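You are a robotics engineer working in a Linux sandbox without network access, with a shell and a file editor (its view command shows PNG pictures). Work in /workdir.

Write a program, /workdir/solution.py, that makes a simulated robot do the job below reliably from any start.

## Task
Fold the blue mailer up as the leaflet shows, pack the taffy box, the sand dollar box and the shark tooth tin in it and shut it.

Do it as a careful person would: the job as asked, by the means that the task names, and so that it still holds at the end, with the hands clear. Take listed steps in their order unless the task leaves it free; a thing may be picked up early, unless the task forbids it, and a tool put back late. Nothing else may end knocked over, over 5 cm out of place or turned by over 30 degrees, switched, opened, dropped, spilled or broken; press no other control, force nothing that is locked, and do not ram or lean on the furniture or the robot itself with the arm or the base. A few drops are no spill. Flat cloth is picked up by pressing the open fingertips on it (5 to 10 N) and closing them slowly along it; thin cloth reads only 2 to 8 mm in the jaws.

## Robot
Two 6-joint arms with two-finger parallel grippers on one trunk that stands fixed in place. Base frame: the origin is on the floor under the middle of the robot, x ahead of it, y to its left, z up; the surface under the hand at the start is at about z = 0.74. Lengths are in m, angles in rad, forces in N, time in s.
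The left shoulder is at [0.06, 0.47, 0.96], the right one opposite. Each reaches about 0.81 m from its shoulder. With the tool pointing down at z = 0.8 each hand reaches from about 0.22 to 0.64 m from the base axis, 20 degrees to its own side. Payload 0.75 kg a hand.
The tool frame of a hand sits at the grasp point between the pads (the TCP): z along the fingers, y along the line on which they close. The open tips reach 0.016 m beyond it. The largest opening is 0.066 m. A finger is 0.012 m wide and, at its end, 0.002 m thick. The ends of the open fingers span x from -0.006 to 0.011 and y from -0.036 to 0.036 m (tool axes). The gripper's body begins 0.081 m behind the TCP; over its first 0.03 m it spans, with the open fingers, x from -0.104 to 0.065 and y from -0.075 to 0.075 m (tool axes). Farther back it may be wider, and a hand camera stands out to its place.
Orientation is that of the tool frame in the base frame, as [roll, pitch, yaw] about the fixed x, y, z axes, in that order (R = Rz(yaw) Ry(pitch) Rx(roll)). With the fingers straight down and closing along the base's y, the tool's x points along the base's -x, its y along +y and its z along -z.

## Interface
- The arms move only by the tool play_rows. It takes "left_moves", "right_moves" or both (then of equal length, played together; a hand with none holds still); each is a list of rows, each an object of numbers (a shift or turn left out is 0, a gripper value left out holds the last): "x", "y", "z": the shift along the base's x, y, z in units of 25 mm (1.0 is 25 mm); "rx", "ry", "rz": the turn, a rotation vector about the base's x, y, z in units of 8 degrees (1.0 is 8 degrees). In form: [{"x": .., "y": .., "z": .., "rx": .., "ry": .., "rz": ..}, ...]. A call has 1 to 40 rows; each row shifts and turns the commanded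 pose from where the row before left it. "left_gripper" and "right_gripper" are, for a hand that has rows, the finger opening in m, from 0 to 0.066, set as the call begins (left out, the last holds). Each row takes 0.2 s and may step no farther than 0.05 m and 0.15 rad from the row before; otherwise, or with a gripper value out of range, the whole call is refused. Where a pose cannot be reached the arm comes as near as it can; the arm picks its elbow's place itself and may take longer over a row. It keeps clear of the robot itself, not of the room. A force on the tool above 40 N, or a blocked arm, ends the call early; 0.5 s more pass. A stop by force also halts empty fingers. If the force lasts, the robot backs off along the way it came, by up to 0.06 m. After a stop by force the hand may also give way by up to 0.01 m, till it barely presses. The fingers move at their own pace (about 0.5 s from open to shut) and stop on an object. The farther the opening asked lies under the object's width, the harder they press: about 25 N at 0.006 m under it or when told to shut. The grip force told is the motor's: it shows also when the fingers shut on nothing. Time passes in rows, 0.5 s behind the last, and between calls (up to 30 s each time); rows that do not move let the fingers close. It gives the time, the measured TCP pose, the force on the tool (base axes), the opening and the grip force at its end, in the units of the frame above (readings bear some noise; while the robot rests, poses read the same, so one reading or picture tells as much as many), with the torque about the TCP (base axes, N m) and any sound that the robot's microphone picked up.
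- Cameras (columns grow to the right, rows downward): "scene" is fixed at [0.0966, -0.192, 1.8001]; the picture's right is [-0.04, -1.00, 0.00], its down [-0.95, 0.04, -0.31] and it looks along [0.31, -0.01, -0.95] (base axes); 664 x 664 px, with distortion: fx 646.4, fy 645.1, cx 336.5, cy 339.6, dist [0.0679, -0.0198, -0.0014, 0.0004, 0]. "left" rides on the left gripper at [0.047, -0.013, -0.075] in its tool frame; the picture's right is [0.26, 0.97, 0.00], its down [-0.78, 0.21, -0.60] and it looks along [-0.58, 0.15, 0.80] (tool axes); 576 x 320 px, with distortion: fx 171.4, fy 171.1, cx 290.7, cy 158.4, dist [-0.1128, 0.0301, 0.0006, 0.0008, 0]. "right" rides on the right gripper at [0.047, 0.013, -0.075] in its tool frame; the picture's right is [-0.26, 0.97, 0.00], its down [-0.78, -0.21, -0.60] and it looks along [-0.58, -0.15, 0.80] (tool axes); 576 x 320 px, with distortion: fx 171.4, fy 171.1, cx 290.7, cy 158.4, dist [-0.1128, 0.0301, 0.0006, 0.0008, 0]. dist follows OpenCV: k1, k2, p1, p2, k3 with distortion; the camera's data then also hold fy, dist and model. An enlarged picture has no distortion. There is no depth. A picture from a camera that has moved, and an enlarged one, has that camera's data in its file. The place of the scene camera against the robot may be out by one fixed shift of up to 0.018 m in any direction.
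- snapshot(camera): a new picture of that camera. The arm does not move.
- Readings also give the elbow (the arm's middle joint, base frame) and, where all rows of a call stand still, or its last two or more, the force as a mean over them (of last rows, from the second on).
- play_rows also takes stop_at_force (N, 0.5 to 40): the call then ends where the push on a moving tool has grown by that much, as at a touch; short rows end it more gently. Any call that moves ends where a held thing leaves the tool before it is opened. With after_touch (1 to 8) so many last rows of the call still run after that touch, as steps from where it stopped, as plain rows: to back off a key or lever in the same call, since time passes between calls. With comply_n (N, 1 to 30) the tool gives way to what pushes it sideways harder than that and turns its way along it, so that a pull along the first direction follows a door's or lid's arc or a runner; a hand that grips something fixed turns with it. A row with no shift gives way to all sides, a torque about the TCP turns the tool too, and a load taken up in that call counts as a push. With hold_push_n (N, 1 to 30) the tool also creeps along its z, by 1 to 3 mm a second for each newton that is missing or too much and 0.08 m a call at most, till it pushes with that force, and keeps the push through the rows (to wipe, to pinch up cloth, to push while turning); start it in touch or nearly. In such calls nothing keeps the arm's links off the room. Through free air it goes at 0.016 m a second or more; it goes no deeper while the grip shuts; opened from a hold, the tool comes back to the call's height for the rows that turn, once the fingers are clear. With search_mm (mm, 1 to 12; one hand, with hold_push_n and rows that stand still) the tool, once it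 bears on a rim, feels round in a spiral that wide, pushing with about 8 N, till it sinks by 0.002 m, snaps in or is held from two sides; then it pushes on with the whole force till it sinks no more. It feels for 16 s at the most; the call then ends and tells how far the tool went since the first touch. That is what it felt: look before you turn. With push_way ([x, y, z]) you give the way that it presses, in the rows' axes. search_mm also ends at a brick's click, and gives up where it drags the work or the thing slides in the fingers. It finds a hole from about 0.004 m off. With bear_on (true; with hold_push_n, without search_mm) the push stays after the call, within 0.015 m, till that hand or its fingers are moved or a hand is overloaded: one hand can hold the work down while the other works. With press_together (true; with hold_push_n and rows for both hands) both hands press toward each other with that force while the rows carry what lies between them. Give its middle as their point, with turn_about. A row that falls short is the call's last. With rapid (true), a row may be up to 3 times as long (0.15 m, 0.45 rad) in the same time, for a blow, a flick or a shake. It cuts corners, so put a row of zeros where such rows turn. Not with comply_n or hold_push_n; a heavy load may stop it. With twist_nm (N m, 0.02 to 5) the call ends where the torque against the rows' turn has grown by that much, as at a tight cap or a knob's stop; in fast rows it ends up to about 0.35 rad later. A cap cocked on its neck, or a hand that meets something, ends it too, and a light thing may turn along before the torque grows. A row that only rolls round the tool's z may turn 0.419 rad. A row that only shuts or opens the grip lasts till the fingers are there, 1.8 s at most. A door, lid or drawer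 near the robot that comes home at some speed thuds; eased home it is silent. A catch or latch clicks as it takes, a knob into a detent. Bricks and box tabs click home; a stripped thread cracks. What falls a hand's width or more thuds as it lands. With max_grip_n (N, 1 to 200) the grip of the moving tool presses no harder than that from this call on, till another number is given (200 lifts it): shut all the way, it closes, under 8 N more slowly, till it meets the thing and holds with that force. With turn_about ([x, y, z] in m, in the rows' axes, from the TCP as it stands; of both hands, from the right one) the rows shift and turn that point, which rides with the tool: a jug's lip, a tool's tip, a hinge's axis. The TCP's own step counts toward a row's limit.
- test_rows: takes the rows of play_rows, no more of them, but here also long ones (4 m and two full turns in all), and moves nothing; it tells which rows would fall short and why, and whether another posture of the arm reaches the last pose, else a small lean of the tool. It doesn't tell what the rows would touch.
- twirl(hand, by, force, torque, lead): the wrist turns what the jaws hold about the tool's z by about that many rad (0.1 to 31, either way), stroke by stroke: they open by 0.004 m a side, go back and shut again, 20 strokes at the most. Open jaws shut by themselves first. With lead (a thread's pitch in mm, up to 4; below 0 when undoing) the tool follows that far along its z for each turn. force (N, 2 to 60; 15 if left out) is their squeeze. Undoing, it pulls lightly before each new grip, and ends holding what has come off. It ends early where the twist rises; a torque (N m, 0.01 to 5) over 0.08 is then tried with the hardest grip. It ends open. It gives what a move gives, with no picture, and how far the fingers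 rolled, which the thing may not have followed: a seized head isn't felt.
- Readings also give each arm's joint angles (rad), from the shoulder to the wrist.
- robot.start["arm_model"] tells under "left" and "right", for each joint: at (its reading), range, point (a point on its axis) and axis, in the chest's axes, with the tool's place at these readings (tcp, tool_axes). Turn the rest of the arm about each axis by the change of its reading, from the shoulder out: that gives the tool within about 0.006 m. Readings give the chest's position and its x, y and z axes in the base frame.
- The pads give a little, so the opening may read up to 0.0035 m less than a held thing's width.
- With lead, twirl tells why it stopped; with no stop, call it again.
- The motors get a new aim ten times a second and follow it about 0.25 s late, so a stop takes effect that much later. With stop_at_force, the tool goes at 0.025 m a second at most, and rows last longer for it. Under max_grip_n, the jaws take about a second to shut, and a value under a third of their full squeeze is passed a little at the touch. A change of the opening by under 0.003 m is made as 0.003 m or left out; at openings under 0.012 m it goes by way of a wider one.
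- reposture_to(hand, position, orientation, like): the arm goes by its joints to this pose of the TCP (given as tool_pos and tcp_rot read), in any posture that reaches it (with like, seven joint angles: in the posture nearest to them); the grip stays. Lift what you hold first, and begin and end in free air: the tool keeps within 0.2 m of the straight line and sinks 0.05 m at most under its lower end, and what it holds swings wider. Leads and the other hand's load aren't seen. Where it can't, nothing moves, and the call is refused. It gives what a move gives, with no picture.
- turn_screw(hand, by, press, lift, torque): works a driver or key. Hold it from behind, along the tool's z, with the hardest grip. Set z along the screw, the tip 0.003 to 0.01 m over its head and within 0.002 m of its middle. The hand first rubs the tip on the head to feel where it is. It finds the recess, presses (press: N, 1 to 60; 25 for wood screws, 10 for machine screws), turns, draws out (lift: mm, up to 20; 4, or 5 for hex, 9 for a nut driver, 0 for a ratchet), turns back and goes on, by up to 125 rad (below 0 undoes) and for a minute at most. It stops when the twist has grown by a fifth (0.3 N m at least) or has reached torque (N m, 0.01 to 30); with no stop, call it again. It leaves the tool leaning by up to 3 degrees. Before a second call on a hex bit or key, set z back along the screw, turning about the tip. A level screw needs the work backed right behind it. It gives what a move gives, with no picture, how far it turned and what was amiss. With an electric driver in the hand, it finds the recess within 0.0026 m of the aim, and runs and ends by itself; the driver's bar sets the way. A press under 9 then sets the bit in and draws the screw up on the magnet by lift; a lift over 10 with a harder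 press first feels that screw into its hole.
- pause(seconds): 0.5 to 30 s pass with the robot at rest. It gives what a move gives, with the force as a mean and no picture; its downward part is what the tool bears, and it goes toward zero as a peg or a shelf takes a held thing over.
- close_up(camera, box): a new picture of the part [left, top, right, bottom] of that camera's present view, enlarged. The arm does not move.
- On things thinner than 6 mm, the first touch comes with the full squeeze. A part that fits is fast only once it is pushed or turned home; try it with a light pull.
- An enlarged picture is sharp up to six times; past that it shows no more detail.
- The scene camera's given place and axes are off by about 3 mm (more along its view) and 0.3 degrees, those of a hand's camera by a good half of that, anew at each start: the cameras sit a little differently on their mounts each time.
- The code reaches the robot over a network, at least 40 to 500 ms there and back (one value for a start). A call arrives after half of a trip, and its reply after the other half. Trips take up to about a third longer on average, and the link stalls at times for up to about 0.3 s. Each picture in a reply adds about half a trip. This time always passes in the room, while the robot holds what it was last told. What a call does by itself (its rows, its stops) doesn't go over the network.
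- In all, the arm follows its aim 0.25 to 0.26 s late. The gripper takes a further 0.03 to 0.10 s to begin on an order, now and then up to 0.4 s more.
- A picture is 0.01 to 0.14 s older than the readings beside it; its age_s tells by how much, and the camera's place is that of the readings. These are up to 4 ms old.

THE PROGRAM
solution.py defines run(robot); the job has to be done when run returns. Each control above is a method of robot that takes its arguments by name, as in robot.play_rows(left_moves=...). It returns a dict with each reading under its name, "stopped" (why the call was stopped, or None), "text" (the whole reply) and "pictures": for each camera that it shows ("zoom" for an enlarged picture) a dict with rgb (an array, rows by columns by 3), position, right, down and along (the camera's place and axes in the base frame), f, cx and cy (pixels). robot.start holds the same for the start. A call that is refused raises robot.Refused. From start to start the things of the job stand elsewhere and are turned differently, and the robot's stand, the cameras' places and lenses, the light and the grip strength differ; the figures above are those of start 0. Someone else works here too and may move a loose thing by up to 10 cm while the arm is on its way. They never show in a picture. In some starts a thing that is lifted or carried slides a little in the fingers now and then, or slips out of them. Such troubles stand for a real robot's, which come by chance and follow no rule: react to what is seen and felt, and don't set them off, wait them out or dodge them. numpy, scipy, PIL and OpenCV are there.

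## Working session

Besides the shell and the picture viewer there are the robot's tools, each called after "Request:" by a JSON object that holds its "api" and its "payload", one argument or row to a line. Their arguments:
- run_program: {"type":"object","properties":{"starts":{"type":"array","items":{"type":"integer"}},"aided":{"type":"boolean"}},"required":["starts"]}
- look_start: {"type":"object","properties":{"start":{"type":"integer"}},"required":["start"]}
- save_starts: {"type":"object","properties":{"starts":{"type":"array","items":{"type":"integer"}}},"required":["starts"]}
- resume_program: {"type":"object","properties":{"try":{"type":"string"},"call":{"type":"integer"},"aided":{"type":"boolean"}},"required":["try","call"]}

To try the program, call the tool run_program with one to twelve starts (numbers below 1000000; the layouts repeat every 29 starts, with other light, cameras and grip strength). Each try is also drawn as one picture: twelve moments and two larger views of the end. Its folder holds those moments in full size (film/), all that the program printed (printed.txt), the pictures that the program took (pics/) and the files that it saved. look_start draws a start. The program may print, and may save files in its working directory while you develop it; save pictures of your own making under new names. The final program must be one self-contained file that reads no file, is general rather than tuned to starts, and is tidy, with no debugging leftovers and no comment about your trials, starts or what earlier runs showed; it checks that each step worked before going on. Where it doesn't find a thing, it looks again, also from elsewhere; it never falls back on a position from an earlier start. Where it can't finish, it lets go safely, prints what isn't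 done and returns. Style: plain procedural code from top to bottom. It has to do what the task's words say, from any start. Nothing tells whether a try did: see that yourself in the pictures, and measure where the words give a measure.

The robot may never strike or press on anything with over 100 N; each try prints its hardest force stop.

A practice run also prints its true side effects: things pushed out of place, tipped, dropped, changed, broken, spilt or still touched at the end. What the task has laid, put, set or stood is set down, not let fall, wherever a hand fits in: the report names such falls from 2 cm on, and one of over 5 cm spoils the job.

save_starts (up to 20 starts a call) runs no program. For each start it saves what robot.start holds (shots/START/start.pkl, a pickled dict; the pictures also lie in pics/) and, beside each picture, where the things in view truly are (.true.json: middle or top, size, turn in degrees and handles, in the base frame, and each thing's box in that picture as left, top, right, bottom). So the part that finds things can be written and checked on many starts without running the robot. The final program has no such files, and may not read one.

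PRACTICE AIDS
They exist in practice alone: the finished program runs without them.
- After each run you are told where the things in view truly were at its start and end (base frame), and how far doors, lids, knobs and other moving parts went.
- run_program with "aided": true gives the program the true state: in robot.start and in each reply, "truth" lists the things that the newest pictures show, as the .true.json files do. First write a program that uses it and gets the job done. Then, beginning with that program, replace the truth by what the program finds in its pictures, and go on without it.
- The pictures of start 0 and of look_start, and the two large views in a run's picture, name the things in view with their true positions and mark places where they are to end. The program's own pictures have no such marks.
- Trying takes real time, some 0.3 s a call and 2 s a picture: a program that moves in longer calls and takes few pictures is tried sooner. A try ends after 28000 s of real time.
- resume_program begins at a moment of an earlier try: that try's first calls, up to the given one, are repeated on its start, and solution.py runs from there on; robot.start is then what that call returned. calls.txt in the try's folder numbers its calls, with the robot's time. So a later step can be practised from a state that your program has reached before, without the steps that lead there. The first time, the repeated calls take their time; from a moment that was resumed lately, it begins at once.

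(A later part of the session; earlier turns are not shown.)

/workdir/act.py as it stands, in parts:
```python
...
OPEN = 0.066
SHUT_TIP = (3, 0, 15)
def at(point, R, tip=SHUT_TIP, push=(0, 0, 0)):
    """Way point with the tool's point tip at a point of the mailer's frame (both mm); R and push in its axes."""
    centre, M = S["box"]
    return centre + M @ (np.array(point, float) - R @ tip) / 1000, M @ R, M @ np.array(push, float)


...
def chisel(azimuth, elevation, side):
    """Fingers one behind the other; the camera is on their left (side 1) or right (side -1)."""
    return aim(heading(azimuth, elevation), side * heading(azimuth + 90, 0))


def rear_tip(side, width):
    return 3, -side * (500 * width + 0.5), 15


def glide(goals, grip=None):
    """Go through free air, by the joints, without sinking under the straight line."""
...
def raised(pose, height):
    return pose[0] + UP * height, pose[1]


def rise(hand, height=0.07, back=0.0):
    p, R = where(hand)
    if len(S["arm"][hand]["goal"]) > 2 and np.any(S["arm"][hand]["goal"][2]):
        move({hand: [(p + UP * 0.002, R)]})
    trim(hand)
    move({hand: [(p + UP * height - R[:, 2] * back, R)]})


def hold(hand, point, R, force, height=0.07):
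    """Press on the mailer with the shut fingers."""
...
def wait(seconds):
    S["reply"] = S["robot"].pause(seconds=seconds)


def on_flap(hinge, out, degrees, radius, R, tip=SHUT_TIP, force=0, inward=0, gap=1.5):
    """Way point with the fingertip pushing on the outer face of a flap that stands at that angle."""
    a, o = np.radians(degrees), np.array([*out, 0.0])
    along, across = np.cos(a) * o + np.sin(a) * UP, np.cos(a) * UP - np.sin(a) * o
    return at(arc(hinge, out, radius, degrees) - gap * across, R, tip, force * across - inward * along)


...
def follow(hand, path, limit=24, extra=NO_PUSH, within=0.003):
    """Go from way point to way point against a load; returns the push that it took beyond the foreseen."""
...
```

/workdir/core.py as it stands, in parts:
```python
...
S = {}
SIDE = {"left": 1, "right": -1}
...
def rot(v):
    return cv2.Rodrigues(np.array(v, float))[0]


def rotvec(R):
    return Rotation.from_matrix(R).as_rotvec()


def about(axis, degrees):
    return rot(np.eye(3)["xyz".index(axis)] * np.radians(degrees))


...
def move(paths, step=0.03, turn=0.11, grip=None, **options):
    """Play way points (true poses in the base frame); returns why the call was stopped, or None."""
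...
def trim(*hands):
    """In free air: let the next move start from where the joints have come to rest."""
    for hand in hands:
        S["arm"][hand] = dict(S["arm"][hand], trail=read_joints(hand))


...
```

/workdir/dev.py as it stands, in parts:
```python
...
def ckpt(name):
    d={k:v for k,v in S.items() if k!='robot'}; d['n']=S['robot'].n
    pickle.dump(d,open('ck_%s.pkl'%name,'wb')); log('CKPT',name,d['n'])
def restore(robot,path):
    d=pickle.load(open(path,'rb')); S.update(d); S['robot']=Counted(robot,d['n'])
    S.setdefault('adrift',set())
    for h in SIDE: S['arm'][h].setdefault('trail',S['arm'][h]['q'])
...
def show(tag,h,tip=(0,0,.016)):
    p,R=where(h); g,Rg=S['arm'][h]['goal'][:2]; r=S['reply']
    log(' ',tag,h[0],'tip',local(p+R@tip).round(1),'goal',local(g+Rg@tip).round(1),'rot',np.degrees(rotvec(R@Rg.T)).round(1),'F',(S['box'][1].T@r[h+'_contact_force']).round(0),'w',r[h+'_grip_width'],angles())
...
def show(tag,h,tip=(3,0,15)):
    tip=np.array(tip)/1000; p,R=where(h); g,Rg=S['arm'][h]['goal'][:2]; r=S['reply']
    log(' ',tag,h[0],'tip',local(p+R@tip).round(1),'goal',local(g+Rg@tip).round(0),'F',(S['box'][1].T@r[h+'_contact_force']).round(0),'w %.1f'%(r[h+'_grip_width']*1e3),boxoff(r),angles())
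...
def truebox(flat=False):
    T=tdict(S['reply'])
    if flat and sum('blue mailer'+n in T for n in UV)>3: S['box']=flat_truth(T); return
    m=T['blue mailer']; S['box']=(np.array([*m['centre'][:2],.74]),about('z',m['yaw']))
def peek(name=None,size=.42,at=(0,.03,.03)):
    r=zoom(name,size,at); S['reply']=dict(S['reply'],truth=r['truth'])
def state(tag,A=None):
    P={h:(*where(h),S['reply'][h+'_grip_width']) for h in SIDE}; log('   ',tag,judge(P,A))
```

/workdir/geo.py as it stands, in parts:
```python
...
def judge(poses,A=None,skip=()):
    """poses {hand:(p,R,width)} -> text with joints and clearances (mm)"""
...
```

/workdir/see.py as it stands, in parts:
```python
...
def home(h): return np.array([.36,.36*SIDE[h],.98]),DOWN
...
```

```bash
cd /workdir && ./V 3 450 | sed 's/lFE=-7.3//; s/rFE=-7.3//'
```

```text
     fol [-0. -7.  0.] r tip [-1.2 48.6 58.1] goal [-0. 53. 48.] F [ 7. 11. 11.] w 0.0 box(0 -2 1 y0 t0) B=91 F=84 Tuck=1.3 
     fol [-0. -6. -3.] r tip [ 3.  50.7 46.2] goal [-0. 53. 48.] F [-2.  2.  3.] w 0.0 box(0 -2 1 y0 t0) B=90 F=84 Lid=3.0  
     fol [-0. -9. -4.] r tip [-1.4 48.7 42.6] goal [-0. 45. 48.] F [ 9. 14.  6.] w 0.0 box(0 -2 1 y0 t0) B=92 F=84 Lid=-1.6  
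     fol [  0. -10.  -2.] r tip [ 0.1 47.4 44. ] goal [-0. 45. 48.] F [ 3. 11. -3.] w 0.0 box(0 -2 1 y0 t0) B=93 F=84 Lid=-4.4  
     fol [  0. -13.  -3.] r tip [-3.6 44.5 44.4] goal [-0. 38. 47.] F [ 7. 19.  7.] w 0.0 box(0 -2 1 y0 t0) B=96 F=84 Lid=-11  
     fol [  0. -15.  -3.] r tip [-5.7 43.4 46.4] goal [-0. 38. 47.] F [ 8. 17.  5.] w 0.0 box(0 -2 1 y0 t0) B=98 F=84 Lid=-14  
     fol [  1. -16.  -3.] r tip [-4.6 41.7 46.7] goal [-0. 38. 47.] F [ 1. 15.  3.] w 0.0 box(0 -2 1 y0 t0) B=99 F=84 Lid=-17  
     fol [  2. -15.  -5.] r tip [-1.2 36.6 43.8] goal [-0. 32. 44.] F [ 7. 20. 10.] w 0.0 box(0 -3 1 y0 t0) B=106 F=84 Lid=-31  
  held r tip [ 3.8 29.5 44.8] goal [-0. 32. 44.] F [ 4. 17.  8.] w 0.0 box(0 -3 1 y0 t0) B=114 F=84 Lid=-46 Tuck=1.2 
  back r tip [ 1.1 79.8 36.9] goal [-0. 80. 39.] F [-5. -3. -3.] w 0.0 box(0 -3 1 y0 t0) B=73 F=84 Lid=-18 Tuck=1.2 
  stop l tip [ -1.3 -60.2   1.1] goal [  0. -55.   1.] F [  5. -12.  25.] w 0.0 box(0 -4 2 y0 t0) B=72 F=84 Lid=-18 Tuck=1.2  
  arc r tip [ 7.1 15.4 14. ] goal [-0. 12. 28.] F [10.  8.  5.] w 0.0 box(1 -15 27 y0 t29) B=67 F=98 Lid=-18 lFE=-7.2 rFE=-7.2
  stop l tip [ -1.3 -60.1   1.1] goal [  0. -55.   1.] F [  4. -10.  26.] w 0.0 box(1 -15 27 y0 t29) B=67 F=98 Lid=-18 lFE=-7.2 rFE=-7.2
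     l q=[-36  39 112 -98  31  46] reach 0.388 low 17 xmin 314 | r q=[ 43  50  82  69  40 -18] reach 0.493 low 25 xmin 335 | hands 56 f-/f-
  held r tip [ 6.6 15.4 13.3] goal [-0. 12. 28.] F [6. 7. 4.] w 0.0 box(1 -15 27 y0 t29) B=68 F=98 Lid=-18 lFE=-7.2 rFE=-7.2
held box d(1 -15 27) yaw 0 tilt 29 B=68 F=98 Lid=-18 lFE=-7 rFE=-7
  back r tip [ -0.  250.7  58.9] goal [  0. 250.  60.] F [-9. -2. -9.] w 0.0 box(-1 -1 1 y2 t0) B=58 F=84 Lid=-18 Tuck=1.1 lFE=-7.2 rFE=-7.2
done box d(-1 -1 1) yaw 2 tilt 0 B=58 F=84 Lid=-18 Tuck=1 lFE=-7 rFE=-7
CKPT B 183
```

```bash
cd /workdir && cat > e9.py <<'EOF'
def run(robot):
    restore(robot,'/workdir/runs/031_start219/ck_B76.pkl'); S['reply']=robot.start
    F,L,s='left','right',1
    hg,out=(0,51.5),(0,1); E=lambda el:chisel(-90,el,s)
    follow(L,[on_flap(hg,out,b,48,E(27),force=f,inward=1.5) for b,f in ((92,8),(105,14),(120,15))],within=.006); wait(4); show('held',L)
    move({L:[on_flap(hg,out,b,47,E(25)) for b in (100,80,60)]},step=.02); show('back',L)
    rise(F,.08); R=chisel(90,27,-s); fr=lambda b,f=0:on_flap((0,-51.5),(0,-1),b,42,R,force=f,inward=f/3)
    glide({F:at((0,-90,90),R)}); move({F:[at((0,-72,45),R)]}); trim(F)
    move({F:[fr(b,f) for b,f in ((80,0),(90,3),(102,6),(110,7),(112,7),(115,7),(118,7))],L:[on_flap(hg,out,b,48,E(el),force=f,inward=f/3) for b,el,f in ((68,25,0),(78,25,3),(90,25,5),(110,25,6),(125,30,6),(138,38,6),(148,42,9))]},step=.012); show('arc',L); show('stop',F); state('')
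    wait(5); show('held',L); peek('held',.45,(0,.03,.06))
    move({F:[fr(b) for b in (112,105,85,70)]+[at((0,-90,70),R)],L:[on_flap(hg,out,b,50,E(25)) for b in (125,105,85,70)]+[at((0,170,45),E(25)),at((0,250,60),E(25))]},step=.02); show('back',L)
    peek('done',.5); truebox(True); ckpt('B')
EOF
./mk core.py dev.py see.py geo.py act.py items.py e9.py
```

```text
(no output)
```

Request:
{"api": "resume_program", "payload": {
  "try": "031_start219",
  "call": 161,
  "aided": true
}}

```text
start 219: the program ran to its end; ended at 292 s after 17 calls; force stops 0; side effects: none; picture: runs/033_start219/film.png
truly, at the start (base frame, m): blue mailer middle [0.371, -0.011, 0.741], turned -85.0 degrees; taffy box middle [0.487, 0.23, 0.748], turned 107.0 degrees; blue mailer inside top [0.375, -0.011, 0.743], turned -85.0 degrees; sand dollar box middle [0.391, -0.309, 0.748], turned -140.0 degrees; shark tooth tin middle [0.523, -0.211, 0.748], turned 101.0 degrees; blue mailer left wall top middle [0.359, 0.138, 0.741], turned to -0.0 degrees (shut 90.0, open 0.0); blue mailer left outer wall middle [0.362, 0.106, 0.741], turned to -0.0 degrees (shut 90.0, open 0.0); blue mailer left back ear middle [0.441, 0.103, 0.741], turned to 0.0 degrees (shut 90.0, open 0.0); blue mailer left inner wall middle [0.356, 0.17, 0.741], turned to -0.0 degrees (shut 90.0, open 0.0); blue mailer left front ear middle [0.284, 0.089, 0.741], turned to -0.0 degrees (shut 90.0, open 0.0); blue mailer left lid wing middle [0.522, 0.1, 0.741], turned to 0.0 degrees (shut 90.0, open 0.0); blue mailer back wall middle [0.452, -0.004, 0.741], turned to -0.0 degrees (shut 90.0, open 0.0); blue mailer front wall middle [0.292, -0.018, 0.741], turned to 0.0 degrees (shut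 90.0, open 0.0); blue mailer lid middle [0.53, 0.002, 0.741], turned to -0.0 degrees (shut 90.0, open 0.0); blue mailer right front ear middle [0.302, -0.125, 0.741], turned to -0.0 degrees (shut 90.0, open 0.0); blue mailer right wall top middle [0.384, -0.16, 0.741], turned to -0.0 degrees (shut 90.0, open 0.0)
truly, at the end (base frame, m): blue mailer middle [0.392, 0.043, 0.741], turned -172.0 degrees; taffy box middle [0.42, 0.422, 0.748], turned 90.0 degrees; blue mailer inside top [0.392, 0.039, 0.743], turned -172.0 degrees; sand dollar box middle [0.343, -0.431, 0.748], turned -180.0 degrees; shark tooth tin middle [0.459, -0.432, 0.748], turned 75.0 degrees; blue mailer front wall middle [0.384, 0.097, 0.77], turned to 83.9 degrees (shut 90.0, open 0.0); blue mailer right front ear middle [0.278, 0.086, 0.769], turned to -7.2 degrees (shut 90.0, open 0.0); blue mailer back wall middle [0.399, -0.014, 0.77], turned to 77.9 degrees (shut 90.0, open 0.0); blue mailer left outer wall middle [0.508, 0.059, 0.742], turned to 0.0 degrees (shut 90.0, open 0.0); blue mailer right outer wall middle [0.275, 0.028, 0.741], turned to -0.0 degrees (shut 90.0, open 0.0); blue mailer tuck flap middle [0.409, -0.085, 0.905], turned to 1.2 degrees (shut 90.0, open 0.0); blue mailer lid middle [0.404, -0.046, 0.841], turned to -19.9 degrees (shut 90.0, open 0.0); blue mailer left back ear middle [0.506, 0.001, 0.768], turned to -0.7 degrees (shut 90.0, open 0.0); blue mailer right wall top middle [0.243, 0.023, 0.742], turned to 0.2 degrees (shut 90.0, open 0.0); blue mailer right back ear middle [0.293, -0.028, 0.768], turned to -0.7 degrees (shut 90.0, open 0.0); blue mailer left lid wing middle [0.501, -0.033, 0.841], turned to 0.0 degrees (shut 90.0, open 0.0)
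truly, parts that move: blue mailer left wall top turns from 90 (shut) to 0 (open) degrees: -0 at the start, -0 to 0.2 on the way, 0.2 at the end; blue mailer left outer wall turns from 90 (shut) to 0 (open) degrees: -0 at the start, -0 to 0.1 on the way, 0 at the end; blue mailer left back ear turns from 90 (shut) to 0 (open) degrees: 0 at the start, -9.6 to 0 on the way, -0.7 at the end; blue mailer left inner wall turns from 90 (shut) to 0 (open) degrees: -0 at the start, -0 to -0 on the way, -0 at the end; blue mailer left front ear turns from 90 (shut) to 0 (open) degrees: -0 at the start, -0 to -0 on the way, -0 at the end; blue mailer left lid wing turns from 90 (shut) to 0 (open) degrees: 0 at the start, 0 to 0 on the way, 0 at the end; blue mailer back wall turns from 90 (shut) to 0 (open) degrees: -0 at the start, -0 to 140.8 on the way, 77.9 at the end; blue mailer front wall turns from 90 (shut) to 0 (open) degrees: 0 at the start, 0 to 133.7 on the way, 83.9 at the end
```

```bash
cd /workdir && ./V 3 450 | sed 's/lFE=-7.3//; s/rFE=-7.3//'
```

```text
     fol [ 0. -8. -2.] r tip [ 3.  49.9 48.7] goal [-0. 51. 50.] F [ 7. 11.  6.] w 0.0 box(0 -2 1 y0 t0) B=90 F=84 Lid=1.8 Tuck=1.3 
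     fol [ -1. -13.  -5.] r tip [-1.9 45.7 43.7] goal [-0. 41. 48.] F [ 8. 17.  7.] w 0.0 box(0 -2 1 y0 t0) B=95 F=84 Lid=-9.1 Tuck=1.3 
     fol [ -0. -14.  -4.] r tip [-3.6 44.9 44.4] goal [-0. 41. 48.] F [ 2. 14. -1.] w 0.0 box(0 -2 1 y0 t0) B=96 F=84 Lid=-11 Tuck=1.3 
     fol [  1. -15.  -2.] r tip [-2.7 43.5 47.3] goal [-0. 41. 48.] F [-3. 12. -5.] w 0.0 box(0 -2 1 y0 t0) B=98 F=84 Lid=-13 Tuck=1.3 
     fol [  1. -14.  -6.] r tip [-6.8 40.5 38.9] goal [-0. 29. 44.] F [ 7. 22. 10.] w 0.0 box(0 -2 1 y0 t0) B=103 F=84 Lid=-25 Tuck=1.3 
     fol [  1. -18.  -5.] r tip [-2.4 31.5 41.6] goal [-0. 29. 44.] F [-0. 16. -1.] w 0.0 box(0 -3 1 y0 t0) B=114 F=84 Lid=-45 Tuck=1.2 
  held r tip [-1.9 30.3 41.8] goal [-0. 29. 44.] F [ 0. 15. -0.] w 0.0 box(0 -3 1 y-1 t0) B=114 F=84 Lid=-46 Tuck=1.2 
  back r tip [ 0.  77.  38.9] goal [ 0. 76. 41.] F [ -9.  -6. -11.] w 0.0 box(0 -3 1 y-1 t0) B=76 F=84 Lid=-20 Tuck=1.2 
  arc r tip [-0.1 18.  23.8] goal [-0. 12. 28.] F [10. 13. 15.] w 0.0 box(3 -10 1 y0 t0) B=138 F=132 Lid=-20 Tuck=1.2 lBE=-1.7 rBE=-1.7 
  stop l tip [  3.2 -34.2  33.5] goal [  0. -33.  39.] F [ 6. -9.  7.] w 0.0 box(3 -10 1 y0 t0) B=138 F=132 Lid=-20 Tuck=1.2 lBE=-1.7 rBE=-1.7 
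     l q=[ -35   41  113 -117   48   65] reach 0.380 low 12 xmin 311 | r q=[ 43  50  82  69  41 -17] reach 0.494 low 33 xmin 342 | hands 39 f+/f-
  held r tip [ 0.  16.7 22.4] goal [-0. 12. 28.] F [ 7.  8. 13.] w 0.0 box(3 -10 1 y0 t0) B=141 F=134 Lid=-20 Tuck=1.2 lBE=-9.5 rBE=-9.5 rFE=-7.2
held box d(3 -10 1) yaw 0 tilt 0 B=141 F=134 Lid=-20 Tuck=1 lBE=-10 rBE=-10 rFE=-7
  back r tip [ -0.8 250.8  58.7] goal [  0. 250.  60.] F [-9. -1. -9.] w 0.0 box(1 -7 1 y0 t0) B=78 F=84 Lid=-20 Tuck=1.2 rFE=-7.2
done box d(1 -7 1) yaw 0 tilt 0 B=78 F=84 Lid=-20 Tuck=1 lBE=-1 rBE=-1 rFE=-7
CKPT B 178
```

```bash
cd /workdir
cat > t3.py <<'EOF'
exec(open('core.py').read()+open('dev.py').read()+open('geo.py').read()+open('act.py').read())
S['box']=(np.array([.37,0,.74]),about('z',-90)); S['error']={h:np.zeros(18) for h in SIDE}
A=dict(F=85,B=87,Lid=-20,lFE=88,lBE=88,rFE=88,rBE=88)
for s,W,H in ((1,'right','left'),(-1,'left','right'))[:1]:
    az=90+90*s
    hp=(*at((-15*s,-10,3),chisel(az+180,68,s))[:2],0)
    def J(tag,pt,el,w,tip=SHUT_TIP,yaw=0,hold=True,**k):
        P={W:(*at((pt[0]*s,*pt[1:]),chisel(az+yaw,el,-s),tip)[:2],w)}
        if hold: P[H]=hp
        t=judge(P,dict(A,**k),skip=[x for x in ('rFE','rBE','rI','rT','rO','lFE','lBE','lI','lT','lO') if x[0]=='rl'[s<0]]).split(' | '); print(tag,t[0],'|',t[-1] if hold else ''); return t
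    print(J('be0',(118,62,30),40,0)[1]); J('be150',(56,33,30),40,0,yaw=-15*s); J('fe0',(118,-62,30),40,0); J('fe150',(56,-33,30),40,0,yaw=15*s)
    rt=rear_tip(-s,OPEN); ft=rear_tip(s,OPEN)
    J('pry',(209,-22,0),80,OPEN,rt); J('under',(200,-22,1),45,.036,rear_tip(-s,.036)); J('up',(85,-22,106),45,.036,rear_tip(-s,.036))
    J('r45',(53,0,95),50,OPEN,ft); J('r80',(40,0,71),60,OPEN,ft); J('r115',(44,0,41),85,OPEN,ft,hold=False); J('pinch',(85,0,18),90,.012,hold=False)
EOF
python3 t3.py
```

```text
be0 r q=[ 27  40 104  82  44 139] reach 0.417 low 34 xmin 325 box 20 rail/rW | hands 92 f-/rail
l q=[-52  43  87 -24  34 147] reach 0.478 low 64 xmin 253 box 7 cam/Lid
be150 r q=[ 41  38 110 113  28 130] reach 0.396 low 34 xmin 268 box 8 f-/B | hands 44 rail/rail
fe0 r q=[ 37  30 129 109  40 116] reach 0.313 low 34 xmin 201 box 24 f+/F | hands 92 f-/rail
fe150 r q=[ 39  39 106  81  45 137] reach 0.409 low 34 xmin 250 box 10 f-/F | hands 46 f+/f+
pry r q=[  42   29  113   14   32 -149] reach 0.384 low 87 xmin 241 box 41 f-/F | hands 85 f-/rail
under r q=[ 25  31 128  92  40 120] reach 0.318 low 29 xmin 241 box 72 rail/rW | hands 126 f-/rail
up r q=[ 41  21 114  71  35 164] reach 0.380 low 134 xmin 241 box 42 f+/F | hands 36 f-/rail
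r45 r q=[ 40  28 109  66  33 165] reach 0.398 low 99 xmin 263 box 19 cam/rW | hands 29 f-/rail
r80 r q=[  44   31  102   43   32 -170] reach 0.425 low 100 xmin 263 box 12 cam/rW | hands 19 f-/rail
r115 r q=[  51   39   85    4   53 -132] reach 0.485 low 123 xmin 263 box 13 cam/rW | 
pinch r q=[  51   42   82    0   56 -129] reach 0.493 low 105 xmin 263 box 7 cam/rW | 
```

```bash
cd /workdir && cat > e11.py <<'EOF'
def carry(hand, goal, side):
    """Take the mailer by its front wall and slide it to a pose."""
    R, point = chisel(90, 84, side), (-30 * side, -55, 33)
    glide({hand: raised(at(point, R), 0.06)}, grip={hand: 0.04})
    move({hand: [raised(at(point, R), 0.01)]})
    trim(hand)
    move({hand: [at(point, R)]})
    move({hand: [at(point, R)] * 4}, grip={hand: 0}, max_grip_n=12)
    show('gripped',hand)
    centre, M = S["box"]
    spin, path = rotvec(goal[1] @ M.T), []
    for t in np.linspace(0, 1, 9):
        S["box"] = centre + t * (goal[0] - centre), rot(t * spin) @ M
        path.append(raised(at(point, R), 0.001))
    move({hand: path + [at(point, R)]}, step=0.02, turn=0.09)
    show('carried',hand)
    move({hand: [at(point, R)] * 3}, grip={hand: 0.04}, max_grip_n=200)
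    move({hand: [raised(at(point, R), 0.08)]})
def on_ear(s, end, wall, degrees, R, force):
    a = np.radians(degrees)
    along, across = np.array([s * np.cos(a), 0, np.sin(a)]), np.array([-s * np.sin(a), 0, np.cos(a)])
    Q = about("x", end * wall)
    point = np.array([0, end * 51.5, 1.5]) + Q @ (np.array([s * 84.8, end * 28, 0]) + 34 * along - 2.5 * across)
    return at(point, R, push=force * Q @ across)
def run(robot):
    restore(robot,'/workdir/runs/033_start219/ck_B.pkl'); S['reply']=robot.start
    glide({'right':home('right')})
    carry('left',(np.array([.38,0,.74]),about('z',-90)),-1); peek('B',.5); truebox(True); ckpt('PB')
    for s,W,H in ((-1,'left','right'),(1,'right','left')):
        az=90+90*s
        if s>0: rise(W,.1)
        glide({W:at((170*s,0,90),chisel(az,45,s))},grip={W:0})
        hold(H,(-15*s,-10,3),chisel(az+180,68,s),17,.08); show('hold',H)
        for end,k in ((-1,'F'),(1,'B')):
            wall=S['tang'].get(k,85); E=lambda b:about('x',12)@chisel(az-s*end*np.interp(b,(60,150),(0,15)),40,s)
            first=on_ear(s,end,wall,-30,E(0),0)
            move({W:[at((155*s,0,45),E(0)),at((150*s,end*75,35),E(0)),first]})
            move({W:[on_ear(s,end,wall,b,E(b),np.interp(b,(-5,15),(0,3))) for b in (-5,15,35,55,75,95,115,135,152)]},step=.012); show('ear',W)
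            wait(5); show('held',W)
            if s<0: state(''); peek('ear',.3,(s*.05,0,.04))
            move({W:[on_ear(s,end,wall,b,E(b),0) for b in (130,105,80,60)]},step=.02); show('back',W)
        move({W:[at((160*s,20,70),E(0))]})
        if s<0: rise(H,.1)
    peek('ears',.4); truebox(True); ckpt('E')
EOF
./mk core.py dev.py see.py geo.py act.py items.py e11.py
```

```text
(no output)
```

Request:
{"api": "resume_program", "payload": {
  "try": "033_start219",
  "call": 178,
  "aided": true
}}

```text
start 219: the program ran to its end; ended at 402 s after 41 calls; force stops 0; side effects: shore mailer is still touched; picture: runs/034_start219/film.png
truly, at the start (base frame, m): blue mailer middle [0.371, -0.011, 0.741], turned -85.0 degrees; taffy box middle [0.487, 0.23, 0.748], turned 107.0 degrees; blue mailer inside top [0.375, -0.011, 0.743], turned -85.0 degrees; sand dollar box middle [0.391, -0.309, 0.748], turned -140.0 degrees; shark tooth tin middle [0.523, -0.211, 0.748], turned 101.0 degrees; blue mailer left wall top middle [0.359, 0.138, 0.741], turned to -0.0 degrees (shut 90.0, open 0.0); blue mailer left outer wall middle [0.362, 0.106, 0.741], turned to -0.0 degrees (shut 90.0, open 0.0); blue mailer left back ear middle [0.441, 0.103, 0.741], turned to 0.0 degrees (shut 90.0, open 0.0); blue mailer left inner wall middle [0.356, 0.17, 0.741], turned to -0.0 degrees (shut 90.0, open 0.0); blue mailer left front ear middle [0.284, 0.089, 0.741], turned to -0.0 degrees (shut 90.0, open 0.0); blue mailer left lid wing middle [0.522, 0.1, 0.741], turned to 0.0 degrees (shut 90.0, open 0.0); blue mailer back wall middle [0.452, -0.004, 0.741], turned to -0.0 degrees (shut 90.0, open 0.0); blue mailer front wall middle [0.292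, -0.018, 0.741], turned to 0.0 degrees (shut 90.0, open 0.0); blue mailer lid middle [0.53, 0.002, 0.741], turned to -0.0 degrees (shut 90.0, open 0.0); blue mailer right front ear middle [0.302, -0.125, 0.741], turned to -0.0 degrees (shut 90.0, open 0.0); blue mailer right wall top middle [0.384, -0.16, 0.741], turned to -0.0 degrees (shut 90.0, open 0.0)
truly, at the end (base frame, m): blue mailer middle [0.389, -0.006, 0.741], turned -101.0 degrees; taffy box middle [0.42, 0.422, 0.748], turned 90.0 degrees; blue mailer inside top [0.393, -0.006, 0.743], turned -101.0 degrees; sand dollar box middle [0.343, -0.431, 0.748], turned -180.0 degrees; shark tooth tin middle [0.459, -0.432, 0.748], turned 75.0 degrees; blue mailer front wall middle [0.329, 0.006, 0.768], turned to 70.1 degrees (shut 90.0, open 0.0); blue mailer right back ear middle [0.425, -0.122, 0.768], turned to -0.1 degrees (shut 90.0, open 0.0); blue mailer right lid wing middle [0.462, -0.12, 0.839], turned to -0.6 degrees (shut 90.0, open 0.0); blue mailer left front ear middle [0.353, 0.11, 0.769], turned to 10.3 degrees (shut 90.0, open 0.0); blue mailer right wall top middle [0.36, -0.153, 0.742], turned to 1.3 degrees (shut 90.0, open 0.0); blue mailer right inner wall middle [0.354, -0.184, 0.742], turned to -0.0 degrees (shut 90.0, open 0.0); blue mailer back wall middle [0.446, -0.017, 0.77], turned to 77.6 degrees (shut 90.0, open 0.0); blue mailer left outer wall middle [0.411, 0.11, 0.742], turned to 0.9 degrees (shut 90.0, open 0.0); blue mailer right outer wall middle [0.367, -0.121, 0.741], turned to -0.0 degrees (shut 90.0, open 0.0); blue mailer left back ear middle [0.466, 0.089, 0.768], turned to -0.7 degrees (shut 90.0, open 0.0); blue mailer right front ear middle [0.306, -0.099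, 0.766], turned to -8.2 degrees (shut 90.0, open 0.0)
truly, parts that move: blue mailer left wall top turns from 90 (shut) to 0 (open) degrees: -0 at the start, -0 to 0.3 on the way, 0.3 at the end; blue mailer left outer wall turns from 90 (shut) to 0 (open) degrees: -0 at the start, -0 to 0.9 on the way, 0.9 at the end; blue mailer left back ear turns from 90 (shut) to 0 (open) degrees: 0 at the start, -9.6 to 0 on the way, -0.7 at the end; blue mailer left inner wall turns from 90 (shut) to 0 (open) degrees: -0 at the start, -0 to -0 on the way, -0 at the end; blue mailer left front ear turns from 90 (shut) to 0 (open) degrees: -0 at the start, -7.2 to 15.5 on the way, 10.3 at the end; blue mailer left lid wing turns from 90 (shut) to 0 (open) degrees: 0 at the start, 0 to 0 on the way, 0 at the end; blue mailer back wall turns from 90 (shut) to 0 (open) degrees: -0 at the start, -0 to 140.8 on the way, 77.6 at the end; blue mailer front wall turns from 90 (shut) to 0 (open) degrees: 0 at the start, 0 to 133.7 on the way, 70.1 at the end
```

```bash
cd /workdir && ./V 2 500 | sed 's/Tuck=1.2//'
```

```text
  gripped l tip [ 30.9 -54.6  31.4] goal [ 30. -55.  33.] F [-0.  1.  4.] w 2.2 box(-1 -1 1 y0 t0) B=77 F=83 Lid=-20 rFE=-7.2
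  carried l tip [ 27.8 -54.6  31.7] goal [ 30. -55.  33.] F [-15.  -6.   1.] w 2.2 box(-3 1 2 y0 t0) B=77 F=83 Lid=-20 rFE=-7.2
B box d(-3 1 1) yaw 0 tilt 0 B=77 F=83 Lid=-20 Tuck=1 lFE=-7 rBE=-1 rFE=-7
CKPT PB 187
  hold r tip [ 14.6 -10.9   2.2] goal [ 15. -10.   3.] F [-8.  5. 19.] w 0.0 box(-0 0 1 y0 t0) B=77 F=83 lFE=-7.2 rFE=-7.2
  ear l tip [-53.  -46.6  29.8] goal [-56. -37.  31.] F [-7. -8.  5.] w 0.0 box(11 12 1 y-10 t0) B=75 F=98 Lid=-20 lFE=14 rFE=-7.2
  held l tip [-52.3 -46.2  29.8] goal [-56. -37.  31.] F [-4. -5.  4.] w 0.0 box(11 12 1 y-10 t0) B=75 F=98 Lid=-20 lFE=15 rFE=-7.2
     l q=[-41  37 110 -88  38  58] reach 0.395 low 35 xmin 276 | r q=[  50   45   84   23   36 -145] reach 0.487 low 65 xmin 270 | hands 48 f-/rail
ear box d(11 12 1) yaw -10 tilt 0 B=75 F=98 Lid=-20 lBE=-1 lFE=16 rBE=-1 rFE=-7
  back l tip [-103.5  -28.1   31.1] goal [-104.  -27.   33.] F [ 5.  7. -9.] w 0.0 box(11 12 1 y-10 t0) B=75 F=84 lFE=11 rFE=-7.2
  ear l tip [-58.5  44.3  33.6] goal [-56.  41.  33.] F [-6. -5.  5.] w 0.0 box(11 12 1 y-10 t0) B=75 F=84 lFE=10 rFE=-7.2
  held l tip [-57.8  45.1  33.8] goal [-56.  41.  33.] F [-3. -3.  4.] w 0.0 box(11 12 1 y-10 t0) B=75 F=84 lFE=10 rFE=-7.2
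     l q=[ -40   39  110 -133   28   76] reach 0.393 low 26 xmin 317 | r q=[  50   45   84   23   36 -146] reach 0.487 low 65 xmin 270 | hands 46 rail/rail
ear box d(11 11 1) yaw -10 tilt 0 B=75 F=84 lBE=-1 lFE=10 rBE=-1 rFE=-7
  back l tip [-105.1   31.2   35.4] goal [-104.   31.   36.] F [-3. -7.  2.] w 0.0 box(11 11 1 y-10 t0) B=75 F=84 lFE=10 rFE=-7.2
  hold l tip [-14.7 -10.4   3.2] goal [-15. -10.   3.] F [ 1.  1. 20.] w 0.0 box(13 12 1 y-10 t0) B=75 F=77 lFE=10
  ear r tip [ 52.4 -45.   30.6] goal [ 56. -36.  31.] F [ 7. -7.  5.] w 0.0 box(12 11 1 y-10 t0) B=75 F=70 lFE=10 rFE=-8.2
  held r tip [ 51.7 -44.9  30.7] goal [ 56. -36.  31.] F [ 4. -4.  4.] w 0.0 box(12 11 1 y-10 t0) B=75 F=70 lFE=10 rFE=-8.2
  back r tip [103.9 -26.   30.6] goal [104. -26.  32.] F [-5.  6. -8.] w 0.0 box(12 11 1 y-10 t0) B=75 F=70 lFE=10 rFE=-8.2
  ear r tip [90.8 80.3 36.7] goal [56. 41. 33.] F [21. -4. 11.] w 0.0 box(3 21 2 y-3 t0) B=105 F=70 Lid=-21 lFE=10 rBE=9.7 rT=1.3 rW=-8.2
  held r tip [90.1 81.1 36.2] goal [56. 41. 33.] F [17. -2.  9.] w 0.0 box(3 20 2 y-3 t0) B=104 F=70 Lid=-21 lFE=10 rBE=10 rT=1.3 rW=-8.2
  back r tip [108.9  39.4  38.4] goal [104.  31.  36.] F [ 3. -4.  2.] w 0.0 box(9 8 1 y-11 t0) B=103 F=70 lFE=10 rBE=9.5 rFE=-8.2 rT=1.3
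ears box d(9 8 1) yaw -11 tilt 0 B=78 F=70 lBE=-1 lFE=10 lO=1 rT=1 rW=-1
CKPT E 219
```

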